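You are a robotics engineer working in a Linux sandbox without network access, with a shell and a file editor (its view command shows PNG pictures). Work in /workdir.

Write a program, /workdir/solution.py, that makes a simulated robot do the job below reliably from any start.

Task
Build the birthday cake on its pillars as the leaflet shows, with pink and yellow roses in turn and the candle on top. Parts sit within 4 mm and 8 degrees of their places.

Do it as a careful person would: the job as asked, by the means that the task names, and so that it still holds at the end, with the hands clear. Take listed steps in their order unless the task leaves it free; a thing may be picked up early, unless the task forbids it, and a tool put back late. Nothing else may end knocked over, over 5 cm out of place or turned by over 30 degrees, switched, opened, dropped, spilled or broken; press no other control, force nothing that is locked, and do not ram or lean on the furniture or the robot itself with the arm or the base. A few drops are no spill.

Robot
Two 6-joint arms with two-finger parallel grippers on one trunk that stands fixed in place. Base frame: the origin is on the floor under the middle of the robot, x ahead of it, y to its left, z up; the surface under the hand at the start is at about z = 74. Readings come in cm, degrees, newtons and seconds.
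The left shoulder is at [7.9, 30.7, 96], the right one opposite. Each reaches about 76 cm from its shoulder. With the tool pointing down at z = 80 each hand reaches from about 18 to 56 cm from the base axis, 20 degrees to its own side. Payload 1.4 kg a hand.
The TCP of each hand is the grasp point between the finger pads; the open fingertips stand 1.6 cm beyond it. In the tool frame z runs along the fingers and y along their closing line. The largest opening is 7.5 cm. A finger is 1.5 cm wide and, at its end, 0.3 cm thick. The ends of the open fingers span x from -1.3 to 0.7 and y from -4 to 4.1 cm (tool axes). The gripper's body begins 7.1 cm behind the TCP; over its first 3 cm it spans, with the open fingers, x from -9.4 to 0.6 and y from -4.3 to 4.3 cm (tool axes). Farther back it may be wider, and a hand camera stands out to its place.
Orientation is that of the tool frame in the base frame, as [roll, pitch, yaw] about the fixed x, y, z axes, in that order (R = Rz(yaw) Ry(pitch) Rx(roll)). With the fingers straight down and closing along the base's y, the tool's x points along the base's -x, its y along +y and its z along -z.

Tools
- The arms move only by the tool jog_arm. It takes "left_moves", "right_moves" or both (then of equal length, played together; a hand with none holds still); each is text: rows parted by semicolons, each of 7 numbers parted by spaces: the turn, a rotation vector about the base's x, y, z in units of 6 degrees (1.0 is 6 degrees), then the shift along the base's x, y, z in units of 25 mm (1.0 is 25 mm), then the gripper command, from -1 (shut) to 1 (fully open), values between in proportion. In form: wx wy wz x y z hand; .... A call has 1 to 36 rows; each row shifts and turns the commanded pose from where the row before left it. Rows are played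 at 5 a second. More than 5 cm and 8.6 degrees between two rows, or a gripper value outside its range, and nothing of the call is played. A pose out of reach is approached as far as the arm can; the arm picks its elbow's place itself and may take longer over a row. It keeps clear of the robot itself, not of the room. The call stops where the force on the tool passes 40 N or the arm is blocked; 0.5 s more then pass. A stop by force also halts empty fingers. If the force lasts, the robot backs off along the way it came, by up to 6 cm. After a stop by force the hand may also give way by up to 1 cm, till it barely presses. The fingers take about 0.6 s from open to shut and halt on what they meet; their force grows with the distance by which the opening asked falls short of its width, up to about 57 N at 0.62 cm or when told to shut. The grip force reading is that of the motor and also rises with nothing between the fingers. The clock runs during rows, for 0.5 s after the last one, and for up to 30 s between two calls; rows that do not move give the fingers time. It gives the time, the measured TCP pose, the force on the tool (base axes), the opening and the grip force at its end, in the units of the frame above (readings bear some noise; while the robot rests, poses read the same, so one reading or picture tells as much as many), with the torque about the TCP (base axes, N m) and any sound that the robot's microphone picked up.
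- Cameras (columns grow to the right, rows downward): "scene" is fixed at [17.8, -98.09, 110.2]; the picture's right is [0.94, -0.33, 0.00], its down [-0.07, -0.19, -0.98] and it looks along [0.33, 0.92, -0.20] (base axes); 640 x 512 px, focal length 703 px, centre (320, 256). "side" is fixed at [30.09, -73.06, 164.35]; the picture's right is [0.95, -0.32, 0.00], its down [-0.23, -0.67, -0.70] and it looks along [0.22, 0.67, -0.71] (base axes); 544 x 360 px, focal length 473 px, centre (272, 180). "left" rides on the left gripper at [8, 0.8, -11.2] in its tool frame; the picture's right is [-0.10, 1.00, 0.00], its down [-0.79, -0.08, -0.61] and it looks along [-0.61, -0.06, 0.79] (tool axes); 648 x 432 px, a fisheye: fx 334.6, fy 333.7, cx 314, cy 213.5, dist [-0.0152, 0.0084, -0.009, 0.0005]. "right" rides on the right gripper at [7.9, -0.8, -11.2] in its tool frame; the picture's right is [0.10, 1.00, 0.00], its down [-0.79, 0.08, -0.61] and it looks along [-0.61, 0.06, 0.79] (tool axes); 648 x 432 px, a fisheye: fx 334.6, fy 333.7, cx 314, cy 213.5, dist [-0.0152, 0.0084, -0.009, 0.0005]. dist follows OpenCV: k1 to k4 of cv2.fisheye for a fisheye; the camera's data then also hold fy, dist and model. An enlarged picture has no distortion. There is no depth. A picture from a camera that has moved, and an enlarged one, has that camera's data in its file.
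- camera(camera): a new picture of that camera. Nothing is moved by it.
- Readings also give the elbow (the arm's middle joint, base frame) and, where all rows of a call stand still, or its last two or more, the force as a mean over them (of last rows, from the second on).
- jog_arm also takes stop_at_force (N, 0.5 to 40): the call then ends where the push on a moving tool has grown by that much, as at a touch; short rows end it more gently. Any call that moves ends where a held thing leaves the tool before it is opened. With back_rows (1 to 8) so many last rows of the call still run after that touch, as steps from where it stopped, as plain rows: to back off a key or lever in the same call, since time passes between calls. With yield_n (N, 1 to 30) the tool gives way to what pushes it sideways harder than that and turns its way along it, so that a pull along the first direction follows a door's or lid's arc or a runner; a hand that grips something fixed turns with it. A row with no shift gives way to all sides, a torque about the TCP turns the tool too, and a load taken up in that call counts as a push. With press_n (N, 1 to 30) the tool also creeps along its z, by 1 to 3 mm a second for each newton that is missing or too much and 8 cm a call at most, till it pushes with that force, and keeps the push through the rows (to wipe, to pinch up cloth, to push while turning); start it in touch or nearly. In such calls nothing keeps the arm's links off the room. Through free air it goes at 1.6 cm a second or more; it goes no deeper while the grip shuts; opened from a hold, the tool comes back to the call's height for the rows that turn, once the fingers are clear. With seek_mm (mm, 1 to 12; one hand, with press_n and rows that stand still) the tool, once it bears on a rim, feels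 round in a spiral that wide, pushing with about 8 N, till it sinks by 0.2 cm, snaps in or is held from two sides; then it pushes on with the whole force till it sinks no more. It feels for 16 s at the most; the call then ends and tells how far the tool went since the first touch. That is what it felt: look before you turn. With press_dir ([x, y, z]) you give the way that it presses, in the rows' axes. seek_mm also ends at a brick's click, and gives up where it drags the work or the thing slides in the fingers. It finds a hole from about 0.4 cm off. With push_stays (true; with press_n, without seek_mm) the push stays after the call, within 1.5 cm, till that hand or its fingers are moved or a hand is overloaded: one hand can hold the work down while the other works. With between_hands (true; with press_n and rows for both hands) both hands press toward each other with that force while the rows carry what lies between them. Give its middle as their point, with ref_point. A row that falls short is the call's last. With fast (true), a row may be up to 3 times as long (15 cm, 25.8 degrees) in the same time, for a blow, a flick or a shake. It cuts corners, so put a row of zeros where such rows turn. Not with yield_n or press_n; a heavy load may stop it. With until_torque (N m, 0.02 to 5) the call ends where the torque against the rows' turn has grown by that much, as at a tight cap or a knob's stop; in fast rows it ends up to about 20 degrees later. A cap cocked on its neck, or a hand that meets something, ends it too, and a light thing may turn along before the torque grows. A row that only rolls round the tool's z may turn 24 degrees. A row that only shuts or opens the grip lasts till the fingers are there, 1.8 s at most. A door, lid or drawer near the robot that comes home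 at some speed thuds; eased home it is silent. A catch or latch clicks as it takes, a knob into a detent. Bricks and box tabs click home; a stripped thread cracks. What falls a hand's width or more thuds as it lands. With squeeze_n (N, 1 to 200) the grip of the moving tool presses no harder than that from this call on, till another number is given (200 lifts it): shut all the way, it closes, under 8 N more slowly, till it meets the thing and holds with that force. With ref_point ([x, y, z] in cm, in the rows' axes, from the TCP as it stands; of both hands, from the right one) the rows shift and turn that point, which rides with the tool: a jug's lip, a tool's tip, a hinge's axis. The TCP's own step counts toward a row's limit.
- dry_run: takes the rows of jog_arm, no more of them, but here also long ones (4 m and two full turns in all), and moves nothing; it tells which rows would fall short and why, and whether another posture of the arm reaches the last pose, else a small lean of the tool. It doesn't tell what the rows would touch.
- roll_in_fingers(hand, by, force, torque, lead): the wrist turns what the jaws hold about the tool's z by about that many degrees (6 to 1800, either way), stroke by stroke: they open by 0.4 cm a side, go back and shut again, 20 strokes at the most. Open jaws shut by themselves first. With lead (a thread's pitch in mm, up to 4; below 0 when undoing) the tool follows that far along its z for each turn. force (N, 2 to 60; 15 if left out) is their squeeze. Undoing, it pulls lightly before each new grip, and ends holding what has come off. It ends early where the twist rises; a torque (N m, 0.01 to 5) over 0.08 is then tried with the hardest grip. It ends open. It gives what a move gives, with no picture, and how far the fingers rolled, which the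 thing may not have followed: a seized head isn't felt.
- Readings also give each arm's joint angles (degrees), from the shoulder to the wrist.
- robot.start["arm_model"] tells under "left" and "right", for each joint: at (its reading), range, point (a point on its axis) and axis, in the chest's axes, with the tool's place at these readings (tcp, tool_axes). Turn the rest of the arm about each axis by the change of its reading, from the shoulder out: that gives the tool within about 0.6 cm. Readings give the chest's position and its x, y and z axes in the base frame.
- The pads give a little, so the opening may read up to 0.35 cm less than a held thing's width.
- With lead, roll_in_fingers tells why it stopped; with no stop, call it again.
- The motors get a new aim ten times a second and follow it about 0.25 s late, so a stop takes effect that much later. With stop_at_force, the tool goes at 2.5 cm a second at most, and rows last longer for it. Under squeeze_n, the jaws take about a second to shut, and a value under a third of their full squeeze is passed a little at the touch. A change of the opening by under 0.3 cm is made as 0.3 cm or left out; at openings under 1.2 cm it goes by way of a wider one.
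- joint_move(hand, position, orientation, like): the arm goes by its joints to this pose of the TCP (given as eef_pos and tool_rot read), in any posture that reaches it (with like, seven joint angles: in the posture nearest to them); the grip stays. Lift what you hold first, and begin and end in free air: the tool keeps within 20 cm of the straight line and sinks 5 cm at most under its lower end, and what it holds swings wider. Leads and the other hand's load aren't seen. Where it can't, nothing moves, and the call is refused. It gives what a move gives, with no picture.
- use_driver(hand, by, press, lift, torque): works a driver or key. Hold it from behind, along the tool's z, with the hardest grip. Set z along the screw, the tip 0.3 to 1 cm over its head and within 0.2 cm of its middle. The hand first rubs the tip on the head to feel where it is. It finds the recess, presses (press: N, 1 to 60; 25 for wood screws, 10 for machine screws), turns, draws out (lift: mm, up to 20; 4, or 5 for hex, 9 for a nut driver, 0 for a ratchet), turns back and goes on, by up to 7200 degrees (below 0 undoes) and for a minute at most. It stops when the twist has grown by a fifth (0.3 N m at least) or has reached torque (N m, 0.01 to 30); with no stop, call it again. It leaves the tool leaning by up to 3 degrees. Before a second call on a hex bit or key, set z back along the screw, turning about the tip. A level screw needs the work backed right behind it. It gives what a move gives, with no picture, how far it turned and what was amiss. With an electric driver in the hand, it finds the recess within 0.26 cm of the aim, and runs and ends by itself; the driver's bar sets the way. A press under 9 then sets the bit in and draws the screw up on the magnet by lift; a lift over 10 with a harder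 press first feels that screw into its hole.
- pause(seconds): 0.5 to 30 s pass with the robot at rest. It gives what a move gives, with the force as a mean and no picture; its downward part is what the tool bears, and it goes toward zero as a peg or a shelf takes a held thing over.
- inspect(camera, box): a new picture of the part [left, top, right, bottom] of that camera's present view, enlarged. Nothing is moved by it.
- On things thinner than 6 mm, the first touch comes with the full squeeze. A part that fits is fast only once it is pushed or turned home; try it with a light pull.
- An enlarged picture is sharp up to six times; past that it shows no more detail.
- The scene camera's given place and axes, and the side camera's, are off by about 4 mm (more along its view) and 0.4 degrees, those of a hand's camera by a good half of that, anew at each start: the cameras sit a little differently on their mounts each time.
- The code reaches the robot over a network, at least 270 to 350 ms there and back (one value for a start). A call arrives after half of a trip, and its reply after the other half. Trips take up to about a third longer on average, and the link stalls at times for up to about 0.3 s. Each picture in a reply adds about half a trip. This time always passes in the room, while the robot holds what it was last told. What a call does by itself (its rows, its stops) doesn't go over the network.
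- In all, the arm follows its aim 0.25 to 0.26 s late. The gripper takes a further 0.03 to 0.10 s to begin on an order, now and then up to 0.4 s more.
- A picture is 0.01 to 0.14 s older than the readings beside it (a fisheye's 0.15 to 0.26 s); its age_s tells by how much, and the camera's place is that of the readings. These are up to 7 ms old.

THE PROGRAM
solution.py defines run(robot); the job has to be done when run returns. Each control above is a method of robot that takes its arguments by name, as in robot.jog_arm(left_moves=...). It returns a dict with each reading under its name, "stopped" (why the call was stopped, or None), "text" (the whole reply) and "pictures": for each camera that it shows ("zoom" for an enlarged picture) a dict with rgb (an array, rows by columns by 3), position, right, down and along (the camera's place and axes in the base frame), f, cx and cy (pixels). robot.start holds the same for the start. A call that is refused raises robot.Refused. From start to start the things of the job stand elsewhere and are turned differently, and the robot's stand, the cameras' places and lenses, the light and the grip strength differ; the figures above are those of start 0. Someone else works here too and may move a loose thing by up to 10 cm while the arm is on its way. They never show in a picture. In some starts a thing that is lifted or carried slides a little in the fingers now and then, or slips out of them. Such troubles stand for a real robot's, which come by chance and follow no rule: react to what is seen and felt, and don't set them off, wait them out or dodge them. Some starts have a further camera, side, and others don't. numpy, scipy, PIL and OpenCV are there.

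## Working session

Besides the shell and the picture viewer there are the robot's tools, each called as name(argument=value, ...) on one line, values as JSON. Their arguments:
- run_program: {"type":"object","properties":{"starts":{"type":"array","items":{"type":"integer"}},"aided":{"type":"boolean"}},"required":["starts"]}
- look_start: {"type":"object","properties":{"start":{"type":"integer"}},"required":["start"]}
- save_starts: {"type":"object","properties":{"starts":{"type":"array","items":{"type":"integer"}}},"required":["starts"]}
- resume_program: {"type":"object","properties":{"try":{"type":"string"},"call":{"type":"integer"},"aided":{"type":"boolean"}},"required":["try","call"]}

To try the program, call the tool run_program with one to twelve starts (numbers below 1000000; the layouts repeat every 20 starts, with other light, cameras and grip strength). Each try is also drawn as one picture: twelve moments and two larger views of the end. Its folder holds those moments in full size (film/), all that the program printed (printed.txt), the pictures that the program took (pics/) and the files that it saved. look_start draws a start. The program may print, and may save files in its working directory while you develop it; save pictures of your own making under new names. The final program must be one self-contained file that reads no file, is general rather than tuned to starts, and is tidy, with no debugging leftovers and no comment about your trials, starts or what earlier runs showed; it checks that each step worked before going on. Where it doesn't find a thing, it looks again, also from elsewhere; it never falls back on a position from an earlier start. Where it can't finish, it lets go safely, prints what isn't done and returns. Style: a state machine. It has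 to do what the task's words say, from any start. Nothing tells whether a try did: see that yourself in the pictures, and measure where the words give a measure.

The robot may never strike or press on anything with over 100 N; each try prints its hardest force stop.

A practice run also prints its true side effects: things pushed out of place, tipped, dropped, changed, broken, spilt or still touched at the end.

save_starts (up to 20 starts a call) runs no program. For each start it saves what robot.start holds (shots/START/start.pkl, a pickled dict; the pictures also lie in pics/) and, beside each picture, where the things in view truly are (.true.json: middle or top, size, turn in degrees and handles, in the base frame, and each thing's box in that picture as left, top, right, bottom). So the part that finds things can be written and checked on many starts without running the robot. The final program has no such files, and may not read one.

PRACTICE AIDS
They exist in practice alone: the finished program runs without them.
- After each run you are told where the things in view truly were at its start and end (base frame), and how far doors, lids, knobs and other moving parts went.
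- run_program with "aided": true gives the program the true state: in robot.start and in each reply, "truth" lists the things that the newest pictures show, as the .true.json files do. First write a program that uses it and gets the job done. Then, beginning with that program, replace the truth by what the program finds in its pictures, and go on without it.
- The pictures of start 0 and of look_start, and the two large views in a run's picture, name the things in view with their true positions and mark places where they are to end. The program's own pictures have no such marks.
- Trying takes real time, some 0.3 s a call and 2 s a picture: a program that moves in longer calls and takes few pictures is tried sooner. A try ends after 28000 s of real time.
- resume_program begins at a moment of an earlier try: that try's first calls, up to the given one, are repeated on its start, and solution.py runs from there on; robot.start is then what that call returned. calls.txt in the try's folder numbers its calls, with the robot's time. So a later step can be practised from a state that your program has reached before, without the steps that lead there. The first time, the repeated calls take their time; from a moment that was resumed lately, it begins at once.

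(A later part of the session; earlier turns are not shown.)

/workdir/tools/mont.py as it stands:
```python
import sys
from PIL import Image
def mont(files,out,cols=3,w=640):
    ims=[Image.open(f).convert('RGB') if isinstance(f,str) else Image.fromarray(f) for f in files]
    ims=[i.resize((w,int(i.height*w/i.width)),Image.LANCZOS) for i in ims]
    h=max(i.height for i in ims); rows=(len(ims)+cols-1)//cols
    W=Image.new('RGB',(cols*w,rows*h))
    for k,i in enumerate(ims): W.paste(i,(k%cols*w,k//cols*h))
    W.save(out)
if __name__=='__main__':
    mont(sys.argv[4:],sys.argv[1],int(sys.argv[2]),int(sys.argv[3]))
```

```bash
cd /workdir && cat src/40_task.py
```

```text
# ---------------------------------------------------------------- the kit

# width: where it is gripped. tip: the fingertips' height over its foot, and how far they reach past its axis.
# sinks: how far it travels into its seat. symmetry: the turn (degrees) after which it fits again, 0 if round.
Kind = namedtuple("Kind", "solids width tip squeeze sinks symmetry")
KINDS = {
    "pillar": Kind(pillar_solids(), 1.6, (7.2, 0.5), 20, 6.2, 0),
    "pink rose": Kind(rose_solids("rose"), 2.3, (1.8, -0.15), 10, 1.6, 0),
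    "yellow rose": Kind(rose_solids("yellow"), 2.3, (1.8, -0.15), 10, 1.6, 0),
    "plate": Kind(plate_solids(), 1.2, (0.75, 0.3), 25, 0.8, 90),
    "top tier": Kind(tier_solids(), 5.6, (1.7, 0.3), 5, 2.7, 0),
    "candle": Kind(candle_solids(), 1.2, (2.8, 0.4), 10, 1.4, 0),
}
TILTS = (35, 40, 45)


class Part(Body):
    def __init__(self, name, T):
        super().__init__(name, KINDS[name].solids, T)
        self.kind = KINDS[name]
        self.points = np.vstack([solid.points for solid in self.solids if solid.radius > 0.5])
        self.height = self.points[:, 2].max()


class Step:
    """One part's place: on which body, and where its foot goes in that body's frame."""

    def __init__(self, name, base, foot):
        self.name, self.base, self.foot = name, base, foot
        self.part, self.tries = None, 0


def leaflet_steps():
    """The cake's frame faces away from the robot, as in the leaflet's view from above."""
    far_first = sorted(PILLAR_HOLES, key=lambda at: -round(at[0], 2))
    return ([Step("pillar", "cake", (*at, -6.2)) for at in far_first]
            + [Step("pink rose", "cake", (*at, -1.6)) for at in ROSE_HOLES[0::2]]
            + [Step("yellow rose", "cake", (*at, -1.6)) for at in ROSE_HOLES[5::-2]]
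            + [Step("plate", "cake", (0, 0, 4.3)), Step("top tier", "plate", (0, 0, 0.4)),
               Step("candle", "top tier", (0, 0, 3.1))])


class Trouble(Exception):
    """A step did not work out."""


def standing(body, cm, degrees=0.0, sway=0.0):
    """The freedom of a thing that stands on something: it may slide, turn and perhaps sway."""
    return Free(body, (cm, cm, 0.02), (sway, sway, degrees))


class Scene:
    """What is where, as far as the cameras have shown."""

    def __init__(self, robot):
        self.arms = [Arm(robot, "left"), Arm(robot, "right")]
        self.fixed = [Camera(robot, name) for name in ("scene", "side") if name in robot.start["pictures"]]
        self.board, self.cake = Body("board", board_solids()), Body("cake", cake_solids())
        self.things = []

    @property
    def world(self):
        return self.things + [arm.hand for arm in self.arms]

    def named(self, name):
        return [thing for thing in self.things if thing.name == name]

    def resting(self):
        return [thing for thing in self.things if not any(thing.rides_on(arm.hand) for arm in self.arms)]

    def on_board(self, point, yaw=0):
        return self.board.T @ pose(point, yawed(yaw))

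    def fit(self, views, body, free):
        search(views, [body], self.world, free)
        refine(views, [body], self.world, [free])
        return support(views, [body], self.world)

    def fit_best(self, views, body, poses, freedom):
        """Fits the body from each of the poses and leaves it in the best. Returns the share of it that is seen."""
        results = [(0.0, body.T)]
        for T in poses:
            body.T = T
            share, count = self.fit(views, body, freedom())
            results.append((share * count / (count + 5), body.T))
        share, body.T = max(results, key=lambda result: result[0])
        return share

    def calibrate(self, arm, views):
        """Finds how the hand's camera sits on its mount, from the fingers in its pictures."""
        fingers = Body("fingers", finger_face_solids(arm.opening), parent=arm.hand)
        free = Free(arm.camera, 0.25, 0.2)
        search(views, [fingers], [], free)
        refine(views, [fingers], [], [free])

    def locate_hand(self, arm, views):
        """Finds where the hand truly is, from the resting things in its camera's views."""
        guess, results = arm.hand.T, []
        for cm, degrees in ((0.3, 1.0), (0.6, 3.0), (1.2, 5.0)):
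            arm.hand.T = guess
            free = Free(arm.hand, cm, degrees)
            search(views[:1], self.resting(), self.world, free)
            refine(views, self.resting(), self.world, [free])
            results.append((support(views, self.resting(), self.world)[0], arm.hand.T))
            if results[-1][0] > 0.75:
                break
        share, arm.hand.T = max(results, key=lambda result: result[0])
        if share < 0.3:
            arm.hand.T = guess
            raise Trouble(f"the {arm.name} camera does not show the board")
        arm.learn_error()

    def look(self, arm, point=None, radius=None):
        """Takes a wide view with the hand's camera, and a close one of a point; locates the hand by them."""
        views = [arm.camera.wide()] + ([] if point is None else [arm.camera.close(point, radius)])
        self.locate_hand(arm, views)
        return views

    def find_board(self, views, table):
        """Seeks the board around the bluest patch of the table within the arms' reach."""
        spots = grid(35, 60, 1.0) + (50, 0, table + BOARD_THICKNESS)
        pixels = views[0].project(spots)
        warmth = np.where(views[0].shows(pixels), views[0].colours(pixels[:, None], 1.5)[:, 0, 1:].sum(1), np.inf)
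        blue = spots[warmth < np.percentile(warmth, 2) + 0.12]
        poses = [pose(blue.mean(0), yawed(yaw)) for yaw in range(0, 360, 6)]
        likely = sweep(views, self.board, [], poses, grid(12, 12, 1.5), 6)
        return self.fit_best(views, self.board, likely, lambda: Free(self.board, (1.5, 1.5, 0.7), (0.3, 0.3, 3)))

    def find_standing(self, views, body, heights, period):
        """Seeks an upright thing all over the board and around it, then its turn. Returns the share seen."""
        likely = sweep(views, body, self.world, [self.on_board(z * UP) for z in heights], grid(24, 42, 1.0))
        if period:
            self.fit_best(views, body, likely, lambda: standing(body, 0.8))
            turned = [pose(body.position, self.on_board(UP, yaw)[:3, :3]) for yaw in np.arange(-period / 2, period / 2, 3)]
            likely = sweep(views, body, [], turned, np.zeros((1, 3)), 3)
        return self.fit_best(views, body, likely, lambda: standing(body, 0.6, 3 * bool(period)))

    def find_in_slot(self, views, slot, names, depth):
        """The part that stands in one of the board's holders, or None."""
        found = []
        for name in names:
            part = Part(name, self.on_board(np.subtract(slot, depth * UP)))
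            found.append((self.fit_best(views, part, [part.T], lambda: standing(part, 0.08, sway=1)), part))
        share, part = max(found, key=lambda result: result[0])
        return part if share > 0.4 else None

    def missing(self, views):
        """The resting things that the views should show, but do not."""
        seen = [(thing, *support(views, [thing], self.world)) for thing in self.resting()]
        return [thing for thing, share, count in seen if count > 25 and share < 0.3]


# ---------------------------------------------------------------- the job

class Job:
    """The state machine: each state is a method that returns the next state."""

    TABLE = 74.0

    def __init__(self, robot):
        self.scene = Scene(robot)
        self.steps = leaflet_steps()
        self.step = self.part = self.arm = self.grasp = None
        self.bearing = self.spread = 0.0

    def run(self):
        state = self.survey
        while state is not None:
            state = state()

    # ------------------------------------------------------------ planning

    @property
    def watcher(self):
        return next(arm for arm in self.scene.arms if arm is not self.arm)

    def obstacles(self, part=None):
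        return [thing for thing in self.scene.resting() if thing is not part]

    def seat(self, step):
        base = self.scene.named(step.base)[0]
        return pose(carried(base.T, step.foot), self.scene.cake.T[:3, :3])

    def plan(self, part, arm):
        """The cheapest way for the arm to take the upright part to the seat: cost, and the hand in the part's frame."""
        kind, seat = part.kind, self.seat(self.step)
        points = gripper_points(min(kind.width + 0.7, FULL_OPENING))
        asides = np.arange(-60, 61, 5.0)

        def holds(T, bearings, tilt):
            axes = np.array([tool_axes(bearing, tilt) for bearing in bearings])
            tips = [T[:3, 3] + kind.tip[0] * T[:3, 2] + kind.tip[1] * yawed(bearing)[:, 0] for bearing in bearings]
            hands = np.array([pose(tip - R @ FINGERTIP, R) for tip, R in zip(tips, axes)])
            raised = np.array([shifted(hand, (kind.sinks + 2) * UP) for hand in hands])
            return hands, (arm.strain(hands) + arm.strain(raised) + crowding(hands, points, self.obstacles(part))
                           + 0.1 * (wrapped(bearings - arm.bearing_to(T[:3, 3])) / 45) ** 2)

        options = []
        for tilt in TILTS:
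            bearings = arm.bearing_to(part.position) + asides
            hands, cost = holds(part.T, bearings, tilt)
            natural = arm.bearing_to(seat[:3, 3])
            if kind.symmetry:
                owed = heading(seat[:3, 0]) - heading(part.T[:3, 0])
                cost = cost + holds(seat, natural + wrapped(bearings + owed - natural, kind.symmetry), tilt)[1]
            else:
                cost = cost + holds(seat, natural + asides, tilt)[1].min()
            options.append((cost.min() + 0.03 * tilt, inverse(part.T) @ hands[cost.argmin()]))
        return min(options, key=lambda option: option[0])

    def hand_over_seat(self, bearing, height):
        """The hand's pose that holds the part upright at a height over its seat."""
        hand, part, seat = self.arm.hand.T, self.part.T, self.seat(self.step)
        R = swing(part[:3, 2], UP)
        yaw = wrapped(bearing - tool_bearing(R @ hand[:3, :3]))
        if self.part.kind.symmetry:
            yaw += wrapped(heading(seat[:3, 0]) - heading(R @ part[:3, 0]) - yaw, self.part.kind.symmetry)
        return pose(seat[:3, 3] + height * UP, yawed(yaw) @ R @ part[:3, :3]) @ inverse(self.part.local)

    def choose_bearing(self):
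        """From where the hand best comes to the seat, with the part as it now lies in the fingers."""
        arm, kind = self.arm, self.part.kind
        asides = np.arange(-70, 71, 2.5)
        bearings = arm.bearing_to(self.seat(self.step)[:3, 3]) + asides
        low, high = (np.array([self.hand_over_seat(bearing, z) for bearing in bearings]) for z in (0, kind.sinks + 2))
        points = gripper_points(min(kind.width + 0.7, FULL_OPENING))
        cost = arm.strain(low) + arm.strain(high) + crowding(low, points, self.obstacles()) + 0.1 * (asides / 45) ** 2
        return tool_bearing(low[cost.argmin()]), cost.min()

    # ------------------------------------------------------------ moves

    def travel(self, arm, goal):
        """Goes up, across and down to the goal, no higher than is needed to clear everything."""
        start, points = arm.hand.T, gripper_points(max(arm.width, arm.opening))
        if self.part is not None and self.part.rides_on(arm.hand):
            points = np.vstack([points, carried(self.part.local, self.part.points)])
        spin = turn_vector(goal[:3, :3] @ start[:3, :3].T)
        shares = np.linspace(0, 1, int(norm(goal[:3, 3] - start[:3, 3]) + 15 * norm(spin)) + 2)
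        line = [pose(start[:3, 3] + s * (goal[:3, 3] - start[:3, 3]), turn(s * spin) @ start[:3, :3]) for s in shares]
        lowest, highest = sorted((start[2, 3], goal[2, 3]))
        for floor in np.r_[lowest, np.arange(highest, highest + 25, 1.0)]:
            path = np.array([shifted(T, max(floor - T[2, 3], 0) * UP) for T in line])
            if gaps(placed_at(path, points), self.obstacles()).min() > 1.2:
                break
        for T in (path[0], path[-1], goal):
            if norm(T - arm.hand.T) > 0.5 or T is goal:
                stopped = arm.go(T)
                if stopped:
                    raise Trouble(f"the {arm.name} arm stopped on its way: {stopped}")

    def watch(self, arm, height=0.0):
        """Takes the hand to where its camera sees the cake from the arm's own side."""
        bearing = -arm.side * 65
        goal = pose(self.scene.cake.position - 17 * yawed(bearing)[:, 0] + (13 + 0.6 * height) * UP,
                    tool_axes(bearing, 35 + 0.8 * height))
        while not np.isfinite(arm.strain(goal[None])[0]) and goal[0, 3] > 25:
            goal = shifted(goal, (-2, 0, 0))
        if norm(goal - arm.hand.T) > 1:
            self.travel(arm, goal)
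        if arm.opening < FULL_OPENING:
            arm.open(FULL_OPENING)

    def in_fingers(self, scale=1.0):
        """The freedom of the held part: it slides and pivots between the pads, but hardly across them."""
        kind = self.part.kind
        axis, across = self.part.T[:3, 2], self.arm.hand.T[:3, 1]
        return Free(self.part, np.multiply((0.25, 0.08, 0.25), scale), np.multiply((1.5, 4, 3 * bool(kind.symmetry)), scale),
                    (0, 0, kind.tip[0] + 0.8), np.array([np.cross(across, axis), across, axis]).T)

    def measure(self):
        """Finds the held part and its seat together, in the views of both hands."""
        scene, part = self.scene, self.part
        target = part.position + UP
        views = scene.look(self.arm, target, 7) + [self.watcher.camera.close(target, 9.5)]
        scene.locate_hand(self.watcher, views[2:])
        held = self.in_fingers()
        search(views[1:], [part], scene.world, held)
        frees = [held, standing(scene.cake, 0.1, 0.5)] + [Free(arm.hand, 0.3, 1) for arm in scene.arms]
        if self.step.base != "cake":
            frees.append(Free(scene.named(self.step.base)[0], 0.1, 0.3))
        refine(views, scene.things, scene.world, frees)
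        for arm in scene.arms:
            arm.learn_error()
        if support(views, [part], scene.world)[0] < 0.4:
            raise Trouble(f"the {part.name} is not seen in the fingers")
        return views

    # ------------------------------------------------------------ states

    def survey(self):
        """Finds the board, calibrates the cameras against it, and finds the things on it."""
        scene = self.scene
        if scene.find_board([scene.fixed[0].first], self.TABLE) < 0.4:
            raise Trouble("the board is not seen")
        scene.board.T = pose(scene.board.position, yawed(heading(scene.board.T[:3, 0])))
        scene.things = [scene.board]
        for arm in scene.arms:
            arm.go(pose(scene.board.position + (-20, arm.side * 26, 24), tool_axes(-arm.side * 20, 20)), 3.5)
        views = [camera.wide() for camera in scene.fixed + [arm.camera for arm in scene.arms]]
        frees = [Free(camera, 0.6, 0.5) for camera in scene.fixed] + [Free(arm.hand, 0.5, 3) for arm in scene.arms]
        for arm, view in zip(scene.arms, views[-2:]):
            scene.calibrate(arm, [arm.camera.first, view])
        for view, free in zip(views, frees):
            search([view], [scene.board], scene.world, free)
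        refine(views, [scene.board], scene.world, frees + [Free(scene.board, 2, (0, 0, 3))])
        for body, heights, period in ((scene.cake, [CAKE_HEIGHT], 180), (Part("top tier", pose()), [0], 0),
                                      (Part("plate", pose()), [PLATE_STAND[2], 0], 90)):
            if scene.find_standing(views, body, heights, period) > 0.4:
                scene.things.append(body)
        for slots, names, depth in ((PILLAR_SLOTS, ["pillar"], 3.0), (ROSE_SLOTS, ["pink rose", "yellow rose"], 1.6),
                                    ([CANDLE_SLOT], ["candle"], 1.4)):
            scene.things += filter(None, (scene.find_in_slot(views, slot, names, depth) for slot in slots))
        for arm in scene.arms:
            arm.learn_error()
        return self.choose

    def choose(self):
        """Takes the leaflet's next open step, and picks a part, an arm and a grasp for it."""
        self.step = next((step for step in self.steps if step.part is None), None)
        if self.step is None:
            return self.finish
        self.step.tries += 1
        spare = [part for part in self.scene.named(self.step.name) if all(part is not step.part for step in self.steps)]
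        seat = self.seat(self.step)[:3, 3]
        options = []
        for part in spare:
            arm = max(self.scene.arms, key=lambda arm: arm.side * (part.position[1] + seat[1]))
            cost, grasp = self.plan(part, arm)
            options.append((cost + 0.2 * norm(part.position - seat) + 5 * (arm.side * (seat[1] - self.scene.cake.position[1]) < -1), part, arm, grasp))
        cost, self.part, self.arm, self.grasp = min(options, key=lambda option: option[0])
        return self.approach

    def approach(self):
        """Brings the open fingers around the part, looking again from above it and from beside it."""
        scene, arm, part = self.scene, self.arm, self.part
        self.watch(self.watcher, max(self.seat(self.step)[2, 3] - scene.cake.position[2], 0))
        arm.opening = min(part.kind.width + 2.4, FULL_OPENING)
        height = part.height - part.kind.tip[0] + 1.5
        self.travel(arm, shifted(part.T @ self.grasp, height * UP))
        for _ in range(5):
            views = scene.look(arm)
            share, _ = scene.fit(views, part, standing(part, 0.15, 2 * bool(part.kind.symmetry), 1 if part.name == "pillar" else 0))
            if share < 0.35:
                raise Trouble(f"the {part.name} is not where it was")
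            goal = part.T @ self.grasp
            goal[:3, :3] = swing(part.T[:3, 2], UP) @ goal[:3, :3]
            if norm(goal[:3, 3] - arm.hand.position) < 0.12:
                break
            if height:
                arm.go(shifted(goal, 0.15 * UP), 1.0)
                height = 0
            else:
                arm.trim(goal)
        return self.grip

    def grip(self):
        """Shuts the fingers, lifts the part clear of its holder and finds how it lies in them."""
        scene, arm, part = self.scene, self.arm, self.part
        arm.shut(part.kind.squeeze)
        if abs(arm.width - part.kind.width + 0.15) > 0.4:
            raise Trouble(f"the fingers missed the {part.name}")
        part.attach(arm.hand)
        part.local[1, 3] -= carried(part.local, (0, 0, part.kind.tip[0] + 0.8))[1]
        arm.jog(shifted(arm.command, (4.5 if part.name == "pillar" else 3.2) * UP), 0.8)
        views = scene.look(arm, part.position + 2 * UP, 6)
        if scene.fit(views, part, self.in_fingers())[0] < 0.4:
            raise Trouble(f"the {part.name} is not seen in the fingers")
        return self.carry

    def carry(self):
        self.bearing, _ = self.choose_bearing()
        self.travel(self.arm, self.hand_over_seat(self.bearing, self.part.kind.sinks + 1.4))
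        return self.align

    def align(self):
        """Steers the part until it hangs upright just over its seat."""
        for attempt in range(6):
            self.measure()
            goal = self.hand_over_seat(self.bearing, self.part.kind.sinks + 0.35)
            off = self.part.position - self.seat(self.step)[:3, 3]
            if attempt and norm(off[:2]) < 0.08 and lean(self.part.T) < 1.5:
                return self.insert
            self.arm.jog(pose(self.arm.command[:3, 3] + goal[:3, 3] - self.arm.hand.position,
                              goal[:3, :3] @ self.arm.hand.T[:3, :3].T @ self.arm.command[:3, :3]), 0.5)
            self.arm.trim(goal)
        return self.insert

    def insert(self):
        """Lowers the part in short moves, and ends at the first resistance."""
        arm, seat = self.arm, self.seat(self.step)[:3, 3]
        for _ in range(20):
            height = self.part.position[2] - seat[2]
            if height < 0.05 or arm.lag()[2] > 0.5:
                break
            stride = min(height + 0.05, 0.4 if height > self.part.kind.sinks - 0.5 else 1.2)
            aside = np.clip(0.5 * (seat - self.part.position), -0.05, 0.05) * (1, 1, 0)
            arm.jog(shifted(arm.command, aside - stride * UP), 0.25)
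        if self.part.position[2] - seat[2] > 0.4:
            raise Trouble(f"the {self.part.name} does not go in")
        return self.release

    def release(self):
        arm, part = self.arm, self.part
        arm.open(part.kind.width + 0.7)
        part.attach(self.scene.named(self.step.base)[0])
        part.T = pose(self.seat(self.step)[:3, 3], swing(part.T[:3, 2], UP) @ part.T[:3, :3])
        arm.jog(shifted(arm.command, (part.height - part.kind.tip[0] + 1.5) * UP), 0.8)
        return self.check

    def check(self):
        scene, part = self.scene, self.part
        views = scene.look(self.arm) + [self.watcher.camera.close(carried(part.T, part.kind.tip[0] * UP), 9.5)]
        scene.locate_hand(self.watcher, views[1:])
        share, _ = scene.fit(views, part, Free(part, 0.2, (2, 2, 2 * bool(part.kind.symmetry)), part.kind.tip[0] * UP))
        if share < 0.4 or norm(part.position - self.seat(self.step)[:3, 3]) > 0.3:
            raise Trouble(f"the {part.name} does not sit in its place")
        self.step.part = part
        return self.choose

    def finish(self):
        for arm in self.scene.arms:
            self.travel(arm, pose(self.scene.board.position + (-20, arm.side * 26, 24), tool_axes(-arm.side * 20, 20)))


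def run(robot):
    Job(robot).run()
```

```bash
cd /workdir && cat src/90_dev.py tools/build.sh tools/dev.py; ls runs/006_start1 | head -30; ls runs/006_start1 | wc -l
```

```text
# ---- development hooks (never part of the final file)
import pickle, time, traceback
_LOG = open("log.txt", "w"); _N = [0]; _TRUTH = []; _T = [0]; _CALL = [0]
np.set_printoptions(suppress=True, linewidth=200, precision=2)
def log(*a): print(*a, file=_LOG, flush=True)
def overlay(view, bodies, world, k=1.0):
    im = cv2.resize(view.rgb.astype(np.uint8), None, fx=k, fy=k, interpolation=cv2.INTER_CUBIC)
    o = Outline(view, bodies, world)
    if len(o):
        off, m = o.edges(8); ok = np.any((m > .2) & (np.abs(off) < 1.2 + 1.5 * o.slack[:, None]), 1)
        for p, g in zip(o.pixels, ok): cv2.circle(im, tuple(np.round(((p + .5) * k - .5) * 16).astype(int).tolist()), 16, (0, 255, 0) if g else (255, 0, 0), -1, cv2.LINE_AA, 4)
    return im[::-1, ::-1] if view.camera.parent is not None else im
class Spy:
    def __init__(s, r): s._r = r; s.start = r.start; s.Refused = r.Refused; s._f = open("replies.pkl", "wb"); s._keep("start", {}, r.start)
    def _keep(s, name, kw, o):
        o = dict(o); o["pictures"] = {k: dict(v, rgb=cv2.imencode(".png", v["rgb"], [cv2.IMWRITE_PNG_COMPRESSION, 1])[1]) for k, v in o.get("pictures", {}).items()}
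        pickle.dump((name, kw, o), s._f); s._f.flush()
    def __getattr__(s, name):
        def f(**kw):
            _CALL[0] += 1
            o = getattr(s._r, name)(**kw)
            if o.get("truth"): _TRUTH[:] = o["truth"] + _TRUTH[:25]
            if name == "jog_arm": _TRUTH[:] = []
            _T[0] = o.get("time_s", _T[0])
            if name == "jog_arm":
                extra = [l for l in o["text"].split("\n") if not l.startswith(("left", "right", "chest", "time"))]
                if extra: log("      !! text", extra)
            s._keep(name, kw, o)
            return o
        return f
def wrap(cls, name, after=None, before=None):
    old = getattr(cls, name)
    def new(self, *a, **k):
        if before: before(self, *a, **k)
        r = old(self, *a, **k)
        if after: after(self, r, *a, **k)
        return r
    new.__name__ = name
    setattr(cls, name, new)
def truth_of(part):
    mid = carried(part.T, getattr(part, "height", -7.2) / 2 * UP)
    c = [t for t in _TRUTH if part.name.split()[-1] == t["name"].split()[-1]]
    if not c: return ""
    t = min(c, key=lambda t: norm(mid - t["centre"])); return f"est-true {mid - t['centre']} tilt {t['tilt']} yaw {t['yaw']}"
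def snap(tag, views, scene):
    _N[0] += 1
    ims = [overlay(v, scene.things, scene.world) for v in views]; h = max(i.shape[0] for i in ims)
    cv2.imwrite(f"o{_N[0]:03d}_{tag}.jpg", np.hstack([np.pad(i, ((0, h - i.shape[0]), (0, 0), (0, 0))) for i in ims])[..., ::-1], [cv2.IMWRITE_JPEG_QUALITY, 88]); return f"o{_N[0]:03d}"
wrap(Arm, "jog", lambda s, r, c, *a, **k: log(f"      jog#{_CALL[0]} {s.name[0]} hand {s.hand.position} lag {s.reading[:3, 3] - c[:3, 3]} F {s.force} w {s.width}", r or ""))
wrap(Scene, "locate_hand", lambda s, r, arm, views: log(f"    hand {arm.name[0]} err {arm.shift_error} {np.degrees(turn_vector(arm.turn_error))} sup %.2f %d" % support(views, s.resting(), s.world)))
_DEPTH = [0]
def _fit(s, r, views, body, free):
    if not _DEPTH[0]: log(f"    fit {body.name} {body.position} lean {lean(body.T):.1f} sup %.2f %d" % r, f"doubt {free.doubt():.3f}", truth_of(body), snap("fit", views, s))
wrap(Scene, "fit", _fit)
def _fb(s, r, views, body, poses, fr):
    _DEPTH[0] -= 1; log(f"    best {body.name} {body.position} yaw {heading(body.T[:3, 0]):.1f} lean {lean(body.T):.1f} share {r:.2f}", truth_of(body))
wrap(Scene, "fit_best", _fb, lambda *a: _DEPTH.__setitem__(0, _DEPTH[0] + 1))
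def _meas(s, views):
    log(f"    measure off {s.part.position - s.seat(s.step)[:3, 3]} lean {lean(s.part.T):.1f} yaw {heading(s.part.T[:3, 0]):.1f} local {s.part.local[:3, 3]} cake {s.scene.cake.position} {heading(s.scene.cake.T[:3, 0]):.1f}", ["%.2f/%d" % support([v], [s.part], s.scene.world) for v in views], truth_of(s.part), snap("measure", views, s.scene))
wrap(Job, "measure", _meas)
for _name in STATES:
    wrap(Job, _name, None, lambda s, n=_name: log(f"{n.upper()} t={_T[0]} call={_CALL[0]} cpu={time.process_time():.0f}", *([s.step.name, np.round(s.step.foot, 1), s.arm.name, "bearing %.0f tilt %.0f" % (tool_bearing(s.arm.hand.T), 180 - lean(s.arm.hand.T))] if s.arm and s.step else [])))
_old_init = Trouble.__init__
def _ti(self, *a): _old_init(self, *a); log("!! TROUBLE", *a)
Trouble.__init__ = _ti
def run(robot):
    job = Job(Spy(robot))
    try: job.run()
    except Exception:
        log(traceback.format_exc()); print(traceback.format_exc()[-300:])
        snap("crash", [c.wide() for c in job.scene.fixed[:1] + [a.camera for a in job.scene.arms]], job.scene)
#!/bin/bash
# usage: build.sh [final]
cd /workdir
cat src/[1-8]*.py > solution.py
if [ "$1" != final ]; then
  echo "STATES = $(sed -n '/-- states/,$p' src/*_task.py | grep -oP '^    def \K\w+' | python3 -c 'import sys;print(sys.stdin.read().split())')" >> solution.py
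  cat src/90_dev.py >> solution.py
  [ -n "$1" ] && cat "$1" >> solution.py
fi
python3 -m py_compile solution.py; wc -l solution.py
import sys,glob,pickle,time,json
sys.path.insert(0,'/workdir/tools')
for f in sorted(glob.glob('/workdir/src/[1-8]*.py')): exec(compile(open(f).read(),f,'exec'))
from mont import mont
np.set_printoptions(suppress=True,linewidth=200,precision=2)
def overlay(view,bodies,world,k=1.5,flip=False):
    im=cv2.resize(view.rgb.astype(np.uint8),None,fx=k,fy=k,interpolation=cv2.INTER_CUBIC)
    o=Outline(view,bodies,world)
    if len(o):
        off,m=o.edges(8);ok=np.any((m>.2)&(np.abs(off)<1.2+1.5*o.slack[:,None]),1)
        for p,g in zip(o.pixels,ok): cv2.circle(im,tuple(np.round(((p+.5)*k-.5)*16).astype(int).tolist()),20,(0,255,0) if g else (255,0,0),-1,cv2.LINE_AA,4)
    return im[::-1,::-1] if flip else im
def picT(c): return pose(c['position'],Rotation.from_matrix(np.array([c['right'],c['down'],c['along']]).T).as_matrix())
def true_world():
    B=Body('board',board_solids(),pose((55.3,0,74.8)));C=Body('cake',cake_solids(),pose((53.3,0,82)))
    ps=pillar_solids();rs={c:rose_solids(c) for c in('rose','yellow')}
    W=[B,C]+[Body('pillar',ps,pose(carried(B.T,s)-3*UP)) for s in PILLAR_SLOTS]+[Body('rose',rs[c],pose(carried(B.T,s)-1.6*UP)) for s,c in zip(ROSE_SLOTS,['rose','yellow']*3)]
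    return W+[Body('plate',plate_solids(),pose((55.3,22,76))),Body('tier',tier_solids(),pose((55.3,-19,74.8))),Body('candle',candle_solids(),pose((55.3,-29,75.4)))]
calls.txt
film
film.png
log.txt
o001_fit.jpg
o002_fit.jpg
o003_fit.jpg
o004_fit.jpg
o005_measure.jpg
o006_measure.jpg
o007_fit.jpg
o008_fit.jpg
o009_fit.jpg
o010_fit.jpg
o011_fit.jpg
o012_fit.jpg
o013_measure.jpg
o014_measure.jpg
o015_fit.jpg
o016_fit.jpg
o017_fit.jpg
o018_fit.jpg
o019_fit.jpg
o020_measure.jpg
o021_measure.jpg
o022_measure.jpg
o023_fit.jpg
o024_fit.jpg
o025_fit.jpg
o026_fit.jpg
54
```

```bash
cd /workdir && wc runs/006_start1/log.txt && sed -n 1,95p runs/006_start1/log.txt | cut -c1-230
```

```text
  352  5944 31960 runs/006_start1/log.txt
SURVEY t=0 call=0 cpu=1
    best board [55.49  0.59 75.13] yaw -0.1 lean 0.3 share 0.81 
      jog#1 l hand [35.57 26.49 98.92] lag [ 0.08 -0.1  -0.21] F [ 0.8 -0.5  1. ] w 7.5 
      jog#2 r hand [ 35.59 -25.47  99.16] lag [ 0.1  -0.06  0.03] F [1.4 0.4 1.1] w 7.5 
    best cake [53.51  0.19 81.59] yaw -0.1 lean 0.0 share 0.76 est-true [ 0.21  0.19 -0.41] tilt 0 yaw -90.0
    best cake [53.49  0.19 81.59] yaw -0.2 lean 0.0 share 0.78 est-true [ 0.19  0.19 -0.41] tilt 0 yaw -90.0
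    best top tier [ 55.5  -18.87  74.37] yaw -0.1 lean 0.0 share 0.87 est-true [ 0.2   0.13 -0.38] tilt 0 yaw -90.0
    best plate [58.63 25.87 75.57] yaw -0.1 lean 0.0 share 0.15 est-true [ 3.33  3.87 -0.38] tilt 0 yaw -90.0
    best plate [58.09 24.84 75.57] yaw 13.6 lean 0.0 share 0.20 est-true [ 2.79  2.84 -0.38] tilt 0 yaw -90.0
    best pillar [65.56 23.19 74.37] yaw -0.1 lean 0.5 share 0.56 est-true [ 0.23  0.23 -0.38] tilt 0 yaw -90.0
    best pillar [65.57 29.18 74.37] yaw -0.1 lean 0.5 share 0.42 est-true [ 0.23  0.18 -0.38] tilt 0 yaw -90.0
    best pillar [ 65.59 -22.85  74.38] yaw -0.1 lean 0.8 share 0.50 est-true [ 0.36  0.19 -0.37] tilt 0 yaw -90.0
    best pillar [ 65.58 -28.88  74.37] yaw -0.1 lean 0.3 share 0.47 est-true [ 0.3   0.13 -0.38] tilt 0 yaw -90.0
    best pink rose [45.53 16.16 74.77] yaw -0.1 lean 0.5 share 0.90 est-true [ 0.22  0.16 -0.43] tilt 0 yaw -90.0
    best yellow rose [45.59 16.18 74.77] yaw -0.1 lean 0.0 share 0.00 est-true [ 0.29  0.18 -0.43] tilt 0 yaw -90.0
    best pink rose [45.6  22.68 74.77] yaw -0.1 lean 0.0 share 0.00 est-true [ 0.3   0.18 -0.43] tilt 0 yaw -90.0
    best yellow rose [45.56 22.66 74.77] yaw -0.1 lean 0.4 share 0.91 est-true [ 0.25  0.15 -0.43] tilt 0 yaw -90.0
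    best pink rose [45.56 29.16 74.77] yaw -0.1 lean 0.5 share 0.78 est-true [ 0.25  0.15 -0.43] tilt 0 yaw -90.0
    best yellow rose [45.61 29.18 74.77] yaw -0.1 lean 0.0 share 0.00 est-true [ 0.31  0.18 -0.43] tilt 0 yaw -90.0
    best pink rose [ 45.56 -15.82  74.77] yaw -0.1 lean 0.0 share 0.00 est-true [ 0.26  0.18 -0.43] tilt 0 yaw -90.0
    best yellow rose [ 45.49 -15.78  74.77] yaw -0.1 lean 0.6 share 0.85 est-true [ 0.18  0.22 -0.43] tilt 0 yaw -90.0
    best pink rose [ 45.47 -22.35  74.76] yaw -0.1 lean 0.7 share 0.90 est-true [ 0.16  0.14 -0.44] tilt 0 yaw -90.0
    best yellow rose [ 45.56 -22.32  74.77] yaw -0.1 lean 0.0 share 0.00 est-true [ 0.26  0.18 -0.43] tilt 0 yaw -90.0
    best pink rose [ 45.55 -28.82  74.77] yaw -0.1 lean 0.0 share 0.00 est-true [ 0.25  0.18 -0.43] tilt 0 yaw -90.0
    best yellow rose [ 45.5  -28.82  74.76] yaw -0.1 lean 0.6 share 0.85 est-true [ 0.19  0.18 -0.44] tilt 0 yaw -90.0
    best candle [ 55.56 -28.86  74.98] yaw -0.1 lean 0.3 share 0.86 est-true [ 0.25  0.13 -0.42] tilt 0 yaw -90.0
CHOOSE t=5.7 call=6 cpu=8
APPROACH t=5.7 call=6 cpu=9 pillar [ 2.4  2.4 -6.2] left bearing -22 tilt 22
      jog#7 r hand [ 46.24 -15.27  94.75] lag [-0.07 -0.05  0.16] F [-0.7 -0.9 -1.2] w 7.5 
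      jog#8 r hand [ 46.24 -15.27  94.75] lag [-0.07 -0.05  0.16] F [-1.2 -0.5 -0.8] w 7.5 
      jog#9 l hand [65.23 23.11 88.46] lag [-0.16 -0.12 -0.2 ] F [-1.9 -0.2  0.9] w 3.99 
      jog#10 l hand [65.23 23.11 88.46] lag [-0.16 -0.12 -0.2 ] F [-1.7  0.1  0.6] w 3.99 
    hand l err [ 0.    0.6  -0.12] [ 1.72 -1.59  1.36] sup 1.00 75
    fit pillar [65.56 23.23 74.37] lean 0.4 sup 1.00 7 doubt 0.114 est-true [ 0.22  0.22 -0.38] tilt 0 yaw -90.0 o001
      jog#12 l hand [65.36 23.27 83.3 ] lag [-0.01  0.07  0.1 ] F [-0.2  0.1  0.1] w 3.99 
    hand l err [-0.02  0.58 -0.01] [ 1.84 -1.3   1.26] sup 0.99 142
    fit pillar [65.61 23.16 74.37] lean 0.2 sup 0.83 6 doubt 0.123 est-true [ 0.28  0.17 -0.38] tilt 0 yaw -90.0 o002
      jog#14 l hand [65.41 23.17 83.08] lag [-0.02  0.07  0.05] F [0.9 0.3 0.4] w 3.99 
    hand l err [-0.05  0.58 -0.1 ] [ 1.76 -1.32  1.29] sup 0.99 139
    fit pillar [65.6  23.16 74.37] lean 0.2 sup 1.00 6 doubt 0.122 est-true [ 0.28  0.16 -0.38] tilt 0 yaw -90.0 o003
GRIP t=28.6 call=15 cpu=10 pillar [ 2.4  2.4 -6.2] left bearing 3 tilt 44
      jog#16 l hand [65.42 23.18 82.9 ] lag [ 0.02  0.08 -0.04] F [-0.6  0.5 -0.1] w 1.5 
      jog#17 l hand [65.45 23.14 87.26] lag [ 0.05  0.04 -0.18] F [1.4 0.6 0.1] w 1.5 
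    hand l err [-0.05  0.59 -0.07] [ 1.79 -1.25  1.2 ] sup 0.98 247
    fit pillar [65.55 23.17 78.71] lean 0.1 sup 1.00 9 doubt 0.057 est-true [ 0.24  0.25 -0.34] tilt 0 yaw -90.0 o004
CARRY t=35.1 call=19 cpu=11 pillar [ 2.4  2.4 -6.2] left bearing 3 tilt 44
      jog#20 l hand [65.45 23.22 91.34] lag [ 0.    0.07 -0.24] F [-1.1  0.1 -1.3] w 1.5 
      jog#21 l hand [55.76  2.69 91.49] lag [-0.06  0.06 -0.09] F [-1.   0.  -1.5] w 1.5 
      jog#22 l hand [55.76  2.69 91.49] lag [-0.06  0.06 -0.09] F [-1.7  0.6 -1.2] w 1.5 
ALIGN t=42.3 call=22 cpu=11 pillar [ 2.4  2.4 -6.2] left bearing -29 tilt 44
    hand l err [-0.12  0.31 -0.11] [ 0.79 -1.09  1.81] sup 0.90 750
    hand r err [-0.02  0.19  0.2 ] [ 1.44 -2.35 -1.08] sup 0.90 588
    measure off [-0.05 -0.13  7.44] lean 0.4 yaw -32.1 local [ 5.85 -0.02  6.31] cake [53.6   0.31 81.62] 0.0 ['0.91/23', '0.79/52', '0.72/53'] est-true [ 0.31  0.37 -0.39] tilt 1 yaw -122.0 o005
      jog#26 l hand [55.95  2.74 90.65] lag [-0.08  0.09 -0.01] F [-0.6 -0.2 -1.4] w 1.5 
    hand l err [ 0.01  0.4  -0.11] [ 1.28 -0.95  1.87] sup 0.91 795
    hand r err [0.12 0.31 0.28] [ 1.33 -2.23 -1.15] sup 0.90 595
    measure off [-0.01  0.05  6.62] lean 0.7 yaw -32.1 local [5.86 0.01 6.28] cake [53.6   0.34 81.62] -0.1 ['0.73/26', '0.70/60', '0.83/63'] est-true [ 0.25  0.43 -0.4 ] tilt 1 yaw -122.0 o006
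INSERT t=46.4 call=29 cpu=13 pillar [ 2.4  2.4 -6.2] left bearing -29 tilt 43
      jog#30 l hand [56.02  2.71 90.29] lag [0.02 0.12 0.04] F [ 0.1 -0.5  0.3] w 1.5 
      jog#31 l hand [56.01  2.72 89.85] lag [0.05 0.16 0.  ] F [-0.4 -0.3  0. ] w 1.5 
      jog#32 l hand [55.95  2.61 89.48] lag [0.04 0.08 0.03] F [-0.1  0.9 -0.7] w 1.5 
      jog#33 l hand [55.87  2.68 88.38] lag [-0.03  0.12  0.13] F [-0.7 -0.5  0.8] w 1.5 
      jog#34 l hand [55.89  2.62 86.96] lag [-0.04  0.06 -0.09] F [0.7 0.1 0.5] w 1.5 
      jog#35 l hand [55.92  2.62 85.82] lag [-0.04  0.03 -0.03] F [-0.7  0.5 -0.2] w 1.5 
      jog#36 l hand [56.01  2.62 84.71] lag [0.04 0.01 0.06] F [ 0.  -0.2  0.1] w 1.5 
      jog#37 l hand [55.94  2.6  84.13] lag [ 0.01 -0.03  0.22] F [ 0.1 -0.6  1. ] w 1.5 
      jog#38 l hand [56.01  2.63 84.09] lag [ 0.12 -0.05  0.35] F [ 0.7 -0.9  1.7] w 1.5 
      jog#39 l hand [56.03  2.64 84.04] lag [ 0.19 -0.09  0.42] F [ 0.4 -0.8  3.6] w 1.5 
RELEASE t=65.3 call=39 cpu=13 pillar [ 2.4  2.4 -6.2] left bearing -29 tilt 44
      jog#40 l hand [55.87  2.79 83.76] lag [0.03 0.06 0.14] F [-1.5  0.   0.7] w 2.31 
      jog#41 l hand [55.71  2.69 89.04] lag [-0.13 -0.04 -0.18] F [0.1 1.2 0.1] w 2.31 
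CHECK t=69.2 call=41 cpu=13 pillar [ 2.4  2.4 -6.2] left bearing -29 tilt 43
    hand l err [ 0.05  0.69 -0.11] [ 1.14 -0.85  1.71] sup 0.93 380
    hand r err [0.13 0.36 0.28] [ 1.35 -2.2  -1.11] sup 0.83 666
    fit pillar [56.    2.71 75.65] lean 0.5 sup 0.77 108 doubt 0.065 est-true [ 0.31  0.36 -0.3 ] tilt 0 yaw -122.0 o007
CHOOSE t=69.2 call=43 cpu=14 pillar [ 2.4  2.4 -6.2] left bearing -29 tilt 43
APPROACH t=69.2 call=43 cpu=15 pillar [ 2.4 -2.4 -6.2] right bearing 65 tilt 34
      jog#44 l hand [55.7   2.94 94.25] lag [-0.04 -0.02 -0.38] F [ 0.3 -0.2 -1.1] w 2.31 
      jog#45 l hand [46.6  15.78 94.6 ] lag [ 0.19  0.03 -0.03] F [ 1.   0.  -0.4] w 2.31 
      jog#46 l hand [46.6  15.78 94.6 ] lag [ 0.19  0.03 -0.03] F [ 0.9 -0.5  0.2] w 2.31 
      jog#47 l hand [46.6  15.79 94.66] lag [0.19 0.04 0.03] F [ 0.  -0.7 -0.2] w 7.5 
      jog#48 r hand [ 65.54 -22.8   88.72] lag [-0.   -0.01  0.06] F [-1.5 -0.3 -0.8] w 3.99 
      jog#49 r hand [ 65.54 -22.8   88.72] lag [-0.   -0.01  0.06] F [-1.3 -0.4  0.5] w 3.99 
    hand r err [-0.17  0.34  0.32] [-0.75 -2.26 -0.03] sup 1.00 70
    fit pillar [ 65.52 -22.86  74.38] lean 0.6 sup 1.00 3 doubt 0.098 est-true [ 0.26  0.19 -0.37] tilt 0 yaw -90.0 o008
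      jog#51 r hand [ 65.55 -22.65  83.2 ] lag [ 0.12  0.15 -0.01] F [ 1.6  0.1 -0.6] w 3.99 
    hand r err [-0.12  0.02  0.24] [-0.58 -2.11  0.42] sup 0.99 144
    fit pillar [ 65.47 -22.85  74.38] lean 0.4 sup 1.00 7 doubt 0.105 est-true [ 0.18  0.19 -0.37] tilt 0 yaw -90.0 o009
      jog#53 r hand [ 65.29 -22.88  82.82] lag [ 0.03  0.1  -0.26] F [2.1 0.5 0.3] w 3.99 
      jog#54 r hand [ 65.31 -22.84  83.01] lag [ 0.02  0.08 -0.26] F [ 0.2  0.2 -0.5] w 3.99 
    hand r err [-0.15  0.12  0.2 ] [-0.6  -2.24  0.36] sup 1.00 143
    fit pillar [ 65.48 -22.84  74.37] lean 0.3 sup 1.00 6 doubt 0.103 est-true [ 0.19  0.19 -0.38] tilt 0 yaw -90.0 o010
      jog#56 r hand [ 65.33 -22.77  83.06] lag [ 0.02  0.1  -0.24] F [ 0.8 -0.7  0.3] w 3.99 
    hand r err [-0.16  0.16  0.2 ] [-0.62 -2.29  0.35] sup 0.98 146
    fit pillar [ 65.49 -22.84  74.37] lean 0.3 sup 1.00 6 doubt 0.104 est-true [ 0.19  0.19 -0.38] tilt 0 yaw -90.0 o011
```

```bash
cd /workdir && awk '/APPROACH.*pink rose/{f=1} f' runs/006_start1/log.txt | cut -c1-230 | head -90
```

```text
APPROACH t=288.9 call=194 cpu=37 pink rose [ 5.5  3.1 -1.6] left bearing -64 tilt 36
      jog#195 r hand [51.07 -2.06 94.41] lag [ 0.05  0.11 -0.16] F [ 0.  -0.5 -0.8] w 2.31 
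      jog#196 r hand [ 46.41 -15.37  94.45] lag [ 0.02 -0.13 -0.12] F [ 0.6  0.2 -0.3] w 2.31 
      jog#197 r hand [ 46.41 -15.37  94.45] lag [ 0.02 -0.13 -0.12] F [ 0.5 -0.7 -0.3] w 2.31 
      jog#198 r hand [ 46.46 -15.34  94.5 ] lag [ 0.07 -0.1  -0.07] F [ 0.2 -0.9 -0.6] w 7.5 
      jog#199 l hand [45.07 15.97 80.93] lag [ 0.17  0.04 -0.08] F [-0.3  1.   0.9] w 4.68 
      jog#200 l hand [45.07 15.97 80.93] lag [ 0.17  0.04 -0.08] F [-1.7  0.3  0.5] w 4.68 
    hand l err [-0.08  0.35 -0.17] [1.6  0.03 0.88] sup 0.87 431
    fit pink rose [45.51 16.16 74.77] lean 0.5 sup 0.95 40 doubt 0.056 est-true [ 0.2   0.16 -0.43] tilt 0 yaw -90.0 o034
      jog#202 l hand [44.98 15.92 78.17] lag [ 0.1  -0.   -0.09] F [-0.5  0.5 -0.3] w 4.68 
    hand l err [-0.23  0.35 -0.15] [1.7  0.23 1.19] sup 0.87 411
    fit pink rose [45.35 16.14 74.77] lean 0.5 sup 0.97 36 doubt 0.078 est-true [ 0.03  0.14 -0.43] tilt 0 yaw -90.0 o035
      jog#204 l hand [44.82 15.91 78.17] lag [ 0.18 -0.   -0.04] F [-0.2  0.   2.2] w 4.68 
      jog#205 l hand [44.76 15.92 78.14] lag [ 0.2   0.01 -0.02] F [0.  0.5 1. ] w 4.68 
    hand l err [-0.22  0.33 -0.13] [1.9  0.18 1.28] sup 0.89 398
    fit pink rose [45.32 16.13 74.77] lean 0.5 sup 1.00 37 doubt 0.077 est-true [ 0.01  0.12 -0.43] tilt 0 yaw -90.0 o036
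GRIP t=310.8 call=206 cpu=39 pink rose [ 5.5  3.1 -1.6] left bearing 20 tilt 40
      jog#207 l hand [44.81 16.01 78.2 ] lag [0.24 0.12 0.02] F [-0.7 -0.6  0.4] w 2.16 
      jog#208 l hand [44.59 15.88 81.14] lag [ 0.02 -0.01 -0.24] F [ 0.5 -0.2  0.1] w 2.16 
    hand l err [-0.06  0.37 -0.25] [1.52 0.33 0.91] sup 0.84 837
    fit pink rose [45.28 16.14 77.7 ] lean 2.9 sup 0.98 113 doubt 0.104 est-true [ 0.11  0.09 -0.4 ] tilt 0 yaw -90.0 o037
CARRY t=316.8 call=210 cpu=39 pink rose [ 5.5  3.1 -1.6] left bearing 21 tilt 39
      jog#211 l hand [44.69 16.06 89.12] lag [-0.06  0.14 -0.2 ] F [-0.4 -0.3 -0.3] w 2.16 
      jog#212 l hand [58.69  3.43 89.36] lag [0.07 0.11 0.04] F [-2.5  1.4 -0.5] w 2.16 
      jog#213 l hand [58.74  3.52 86.5 ] lag [0.12 0.2  0.18] F [0.7 1.  0.1] w 2.16 
ALIGN t=324.6 call=213 cpu=40 pink rose [ 5.5  3.1 -1.6] left bearing 4 tilt 36
    hand l err [ 0.15  0.33 -0.36] [ 1.53 -0.28  1.27] sup 0.82 846
    hand r err [0.05 0.16 0.18] [ 1.29 -2.33 -1.14] sup 0.84 594
    measure off [0.51 0.2  3.01] lean 0.7 yaw -16.9 local [1.58 0.01 3.07] cake [53.55  0.11 81.59] 0.0 ['0.95/19', '0.97/30', '1.00/18'] est-true [ 0.21  0.16 -0.39] tilt 2 yaw -107.0 o038
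      jog#217 l hand [58.37  3.21 85.12] lag [ 0.04  0.21 -0.05] F [-0.9  1.7 -0.8] w 2.16 
      jog#218 l hand [58.48  3.22 85.32] lag [ 0.08  0.23 -0.04] F [ 0.6 -0.3 -0.7] w 2.16 
    hand l err [ 0.15  0.36 -0.38] [ 1.48 -0.24  1.24] sup 0.82 842
    hand r err [0.06 0.1  0.19] [ 1.27 -2.32 -1.14] sup 0.84 696
    measure off [0.13 0.12 1.87] lean 1.0 yaw -17.3 local [1.52 0.01 3.12] cake [53.55  0.03 81.6 ] 0.1 ['0.78/18', '0.93/27', '1.00/7'] est-true [ 0.3   0.12 -0.42] tilt 3 yaw -107.0 o039
      jog#222 l hand [58.43  3.12 85.62] lag [0.09 0.24 0.21] F [ 0.5 -0.7  0.1] w 2.16 
      jog#223 l hand [58.41  3.01 85.32] lag [0.07 0.14 0.1 ] F [-0.9  1.3 -0.6] w 2.16 
      jog#224 l hand [58.44  3.08 85.38] lag [0.09 0.13 0.11] F [ 0.2 -1.1  0.3] w 2.16 
    hand l err [ 0.15  0.24 -0.38] [ 1.44 -0.22  1.19] sup 0.82 864
    hand r err [0.07 0.02 0.19] [ 1.23 -2.34 -1.18] sup 0.85 693
    measure off [ 0.06 -0.1   1.92] lean 0.7 yaw -17.2 local [ 1.5  -0.01  3.17] cake [53.55  0.   81.6 ] 0.2 ['1.00/10', '0.94/17', '1.00/8'] est-true [ 0.34  0.08 -0.48] tilt 4 yaw -107.0 o040
      jog#228 l hand [58.49  2.99 85.45] lag [0.15 0.03 0.16] F [-1.1  1.2  0.6] w 2.16 
      jog#229 l hand [58.37  3.07 85.19] lag [ 0.08  0.04 -0.07] F [ 2.8 -2.2 -0.1] w 2.16 
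      jog#230 l hand [58.43  3.09 85.46] lag [0.1  0.05 0.03] F [-1.1  0.9 -0.5] w 2.16 
    hand l err [ 0.12  0.19 -0.35] [ 1.41 -0.28  1.12] sup 0.81 872
    hand r err [ 0.08 -0.01  0.18] [ 1.21 -2.36 -1.2 ] sup 0.84 700
    measure off [ 0.02 -0.02  2.03] lean 1.1 yaw -16.9 local [ 1.47 -0.01  3.18] cake [53.56  0.01 81.6 ] 0.2 ['0.82/17', '0.92/26', '1.00/10'] est-true [ 0.3   0.06 -0.46] tilt 4 yaw -107.0 o041
INSERT t=342.9 call=233 cpu=45 pink rose [ 5.5  3.1 -1.6] left bearing 3 tilt 35
      jog#234 l hand [58.42  3.04 85.08] lag [ 0.12 -0.    0.02] F [-2.   1.2  0.1] w 2.16 
      jog#235 l hand [58.5   3.07 84.63] lag [ 0.21 -0.   -0.03] F [ 1.  -0.6  0.1] w 2.16 
      jog#236 l hand [58.52  3.14 84.3 ] lag [0.28 0.05 0.04] F [ 1.4 -1.3  0.4] w 2.16 
      jog#237 l hand [58.5   3.1  83.49] lag [0.31 0.02 0.12] F [ 1.7 -0.5 -0.4] w 2.16 
RELEASE t=351.6 call=237 cpu=45 pink rose [ 5.5  3.1 -1.6] left bearing 4 tilt 35
      jog#238 l hand [58.44  3.03 83.47] lag [ 0.25 -0.05  0.1 ] F [ 0.8 -0.1  0.8] w 2.97 
      jog#239 l hand [58.28  3.21 85.97] lag [ 0.09  0.13 -0.3 ] F [-0.3  0.8  0. ] w 2.97 
CHECK t=354.8 call=239 cpu=45 pink rose [ 5.5  3.1 -1.6] left bearing 4 tilt 35
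    hand l err [ 0.15  0.19 -0.33] [ 1.45 -0.23  1.21] sup 0.85 397
    hand r err [0.09 0.01 0.19] [ 1.21 -2.35 -1.2 ] sup 0.85 726
    fit pink rose [59.12  3.21 79.92] lean 0.5 sup 0.97 38 doubt 0.094 est-true [ 0.31  0.11 -0.48] tilt 0 yaw -106.0 o042
CHOOSE t=354.8 call=241 cpu=46 pink rose [ 5.5  3.1 -1.6] left bearing 4 tilt 35
APPROACH t=354.8 call=241 cpu=47 pink rose [-5.5  3.1 -1.6] left bearing 4 tilt 35
      jog#242 l hand [58.27  3.24 90.07] lag [-0.03  0.05  0.08] F [ 1.3 -0.1  0.2] w 4.68 
      jog#243 l hand [45.42 29.71 89.79] lag [ 0.23  0.19 -0.2 ] F [ 0.9  0.6 -0.1] w 4.68 
      jog#244 l hand [45.32 29.71 80.99] lag [ 0.13  0.19 -0.05] F [-0.2  1.   0.5] w 4.68 
    hand l err [0.11 0.47 0.26] [-0.11 -2.14  1.83] sup 0.90 415
    fit pink rose [45.62 29.22 74.77] lean 0.5 sup 0.96 45 doubt 0.050 est-true [ 0.31  0.22 -0.43] tilt 0 yaw -90.0 o043
      jog#246 l hand [45.42 29.74 78.25] lag [ 0.17  0.15 -0.05] F [-0.1  0.2  0.9] w 4.68 
    hand l err [0.09 0.56 0.27] [-0.05 -2.11  1.84] sup 0.91 357
    fit pink rose [45.56 29.26 74.78] lean 0.5 sup 0.97 38 doubt 0.068 est-true [ 0.25  0.25 -0.42] tilt 0 yaw -90.0 o044
      jog#248 l hand [45.21 29.6  78.09] lag [ 0.15  0.08 -0.13] F [-0.3 -0.4  0.4] w 4.68 
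    hand l err [0.07 0.61 0.26] [-0.03 -2.1   1.75] sup 0.91 354
    fit pink rose [45.54 29.27 74.78] lean 0.5 sup 0.97 37 doubt 0.068 est-true [ 0.23  0.26 -0.42] tilt 0 yaw -90.0 o045
GRIP t=369.1 call=249 cpu=49 pink rose [-5.5  3.1 -1.6] left bearing -46 tilt 35
      jog#250 l hand [45.16 29.69 78.18] lag [ 0.12  0.12 -0.03] F [-0.6  0.5  1.9] w 3.72 
!! TROUBLE the fingers missed the pink rose
Traceback (most recent call last):
  File "solution.py", line 1229, in run
    try: job.run()
         ~~~~~~~^^
  File "solution.py", line 901, in run
    state = state()
  File "solution.py", line 1196, in new
    r = old(self, *a, **k)
  File "solution.py", line 1093, in grip
    raise Trouble(f"the fingers missed the {part.name}")
<run_path>.Trouble: the fingers missed the pink rose
```

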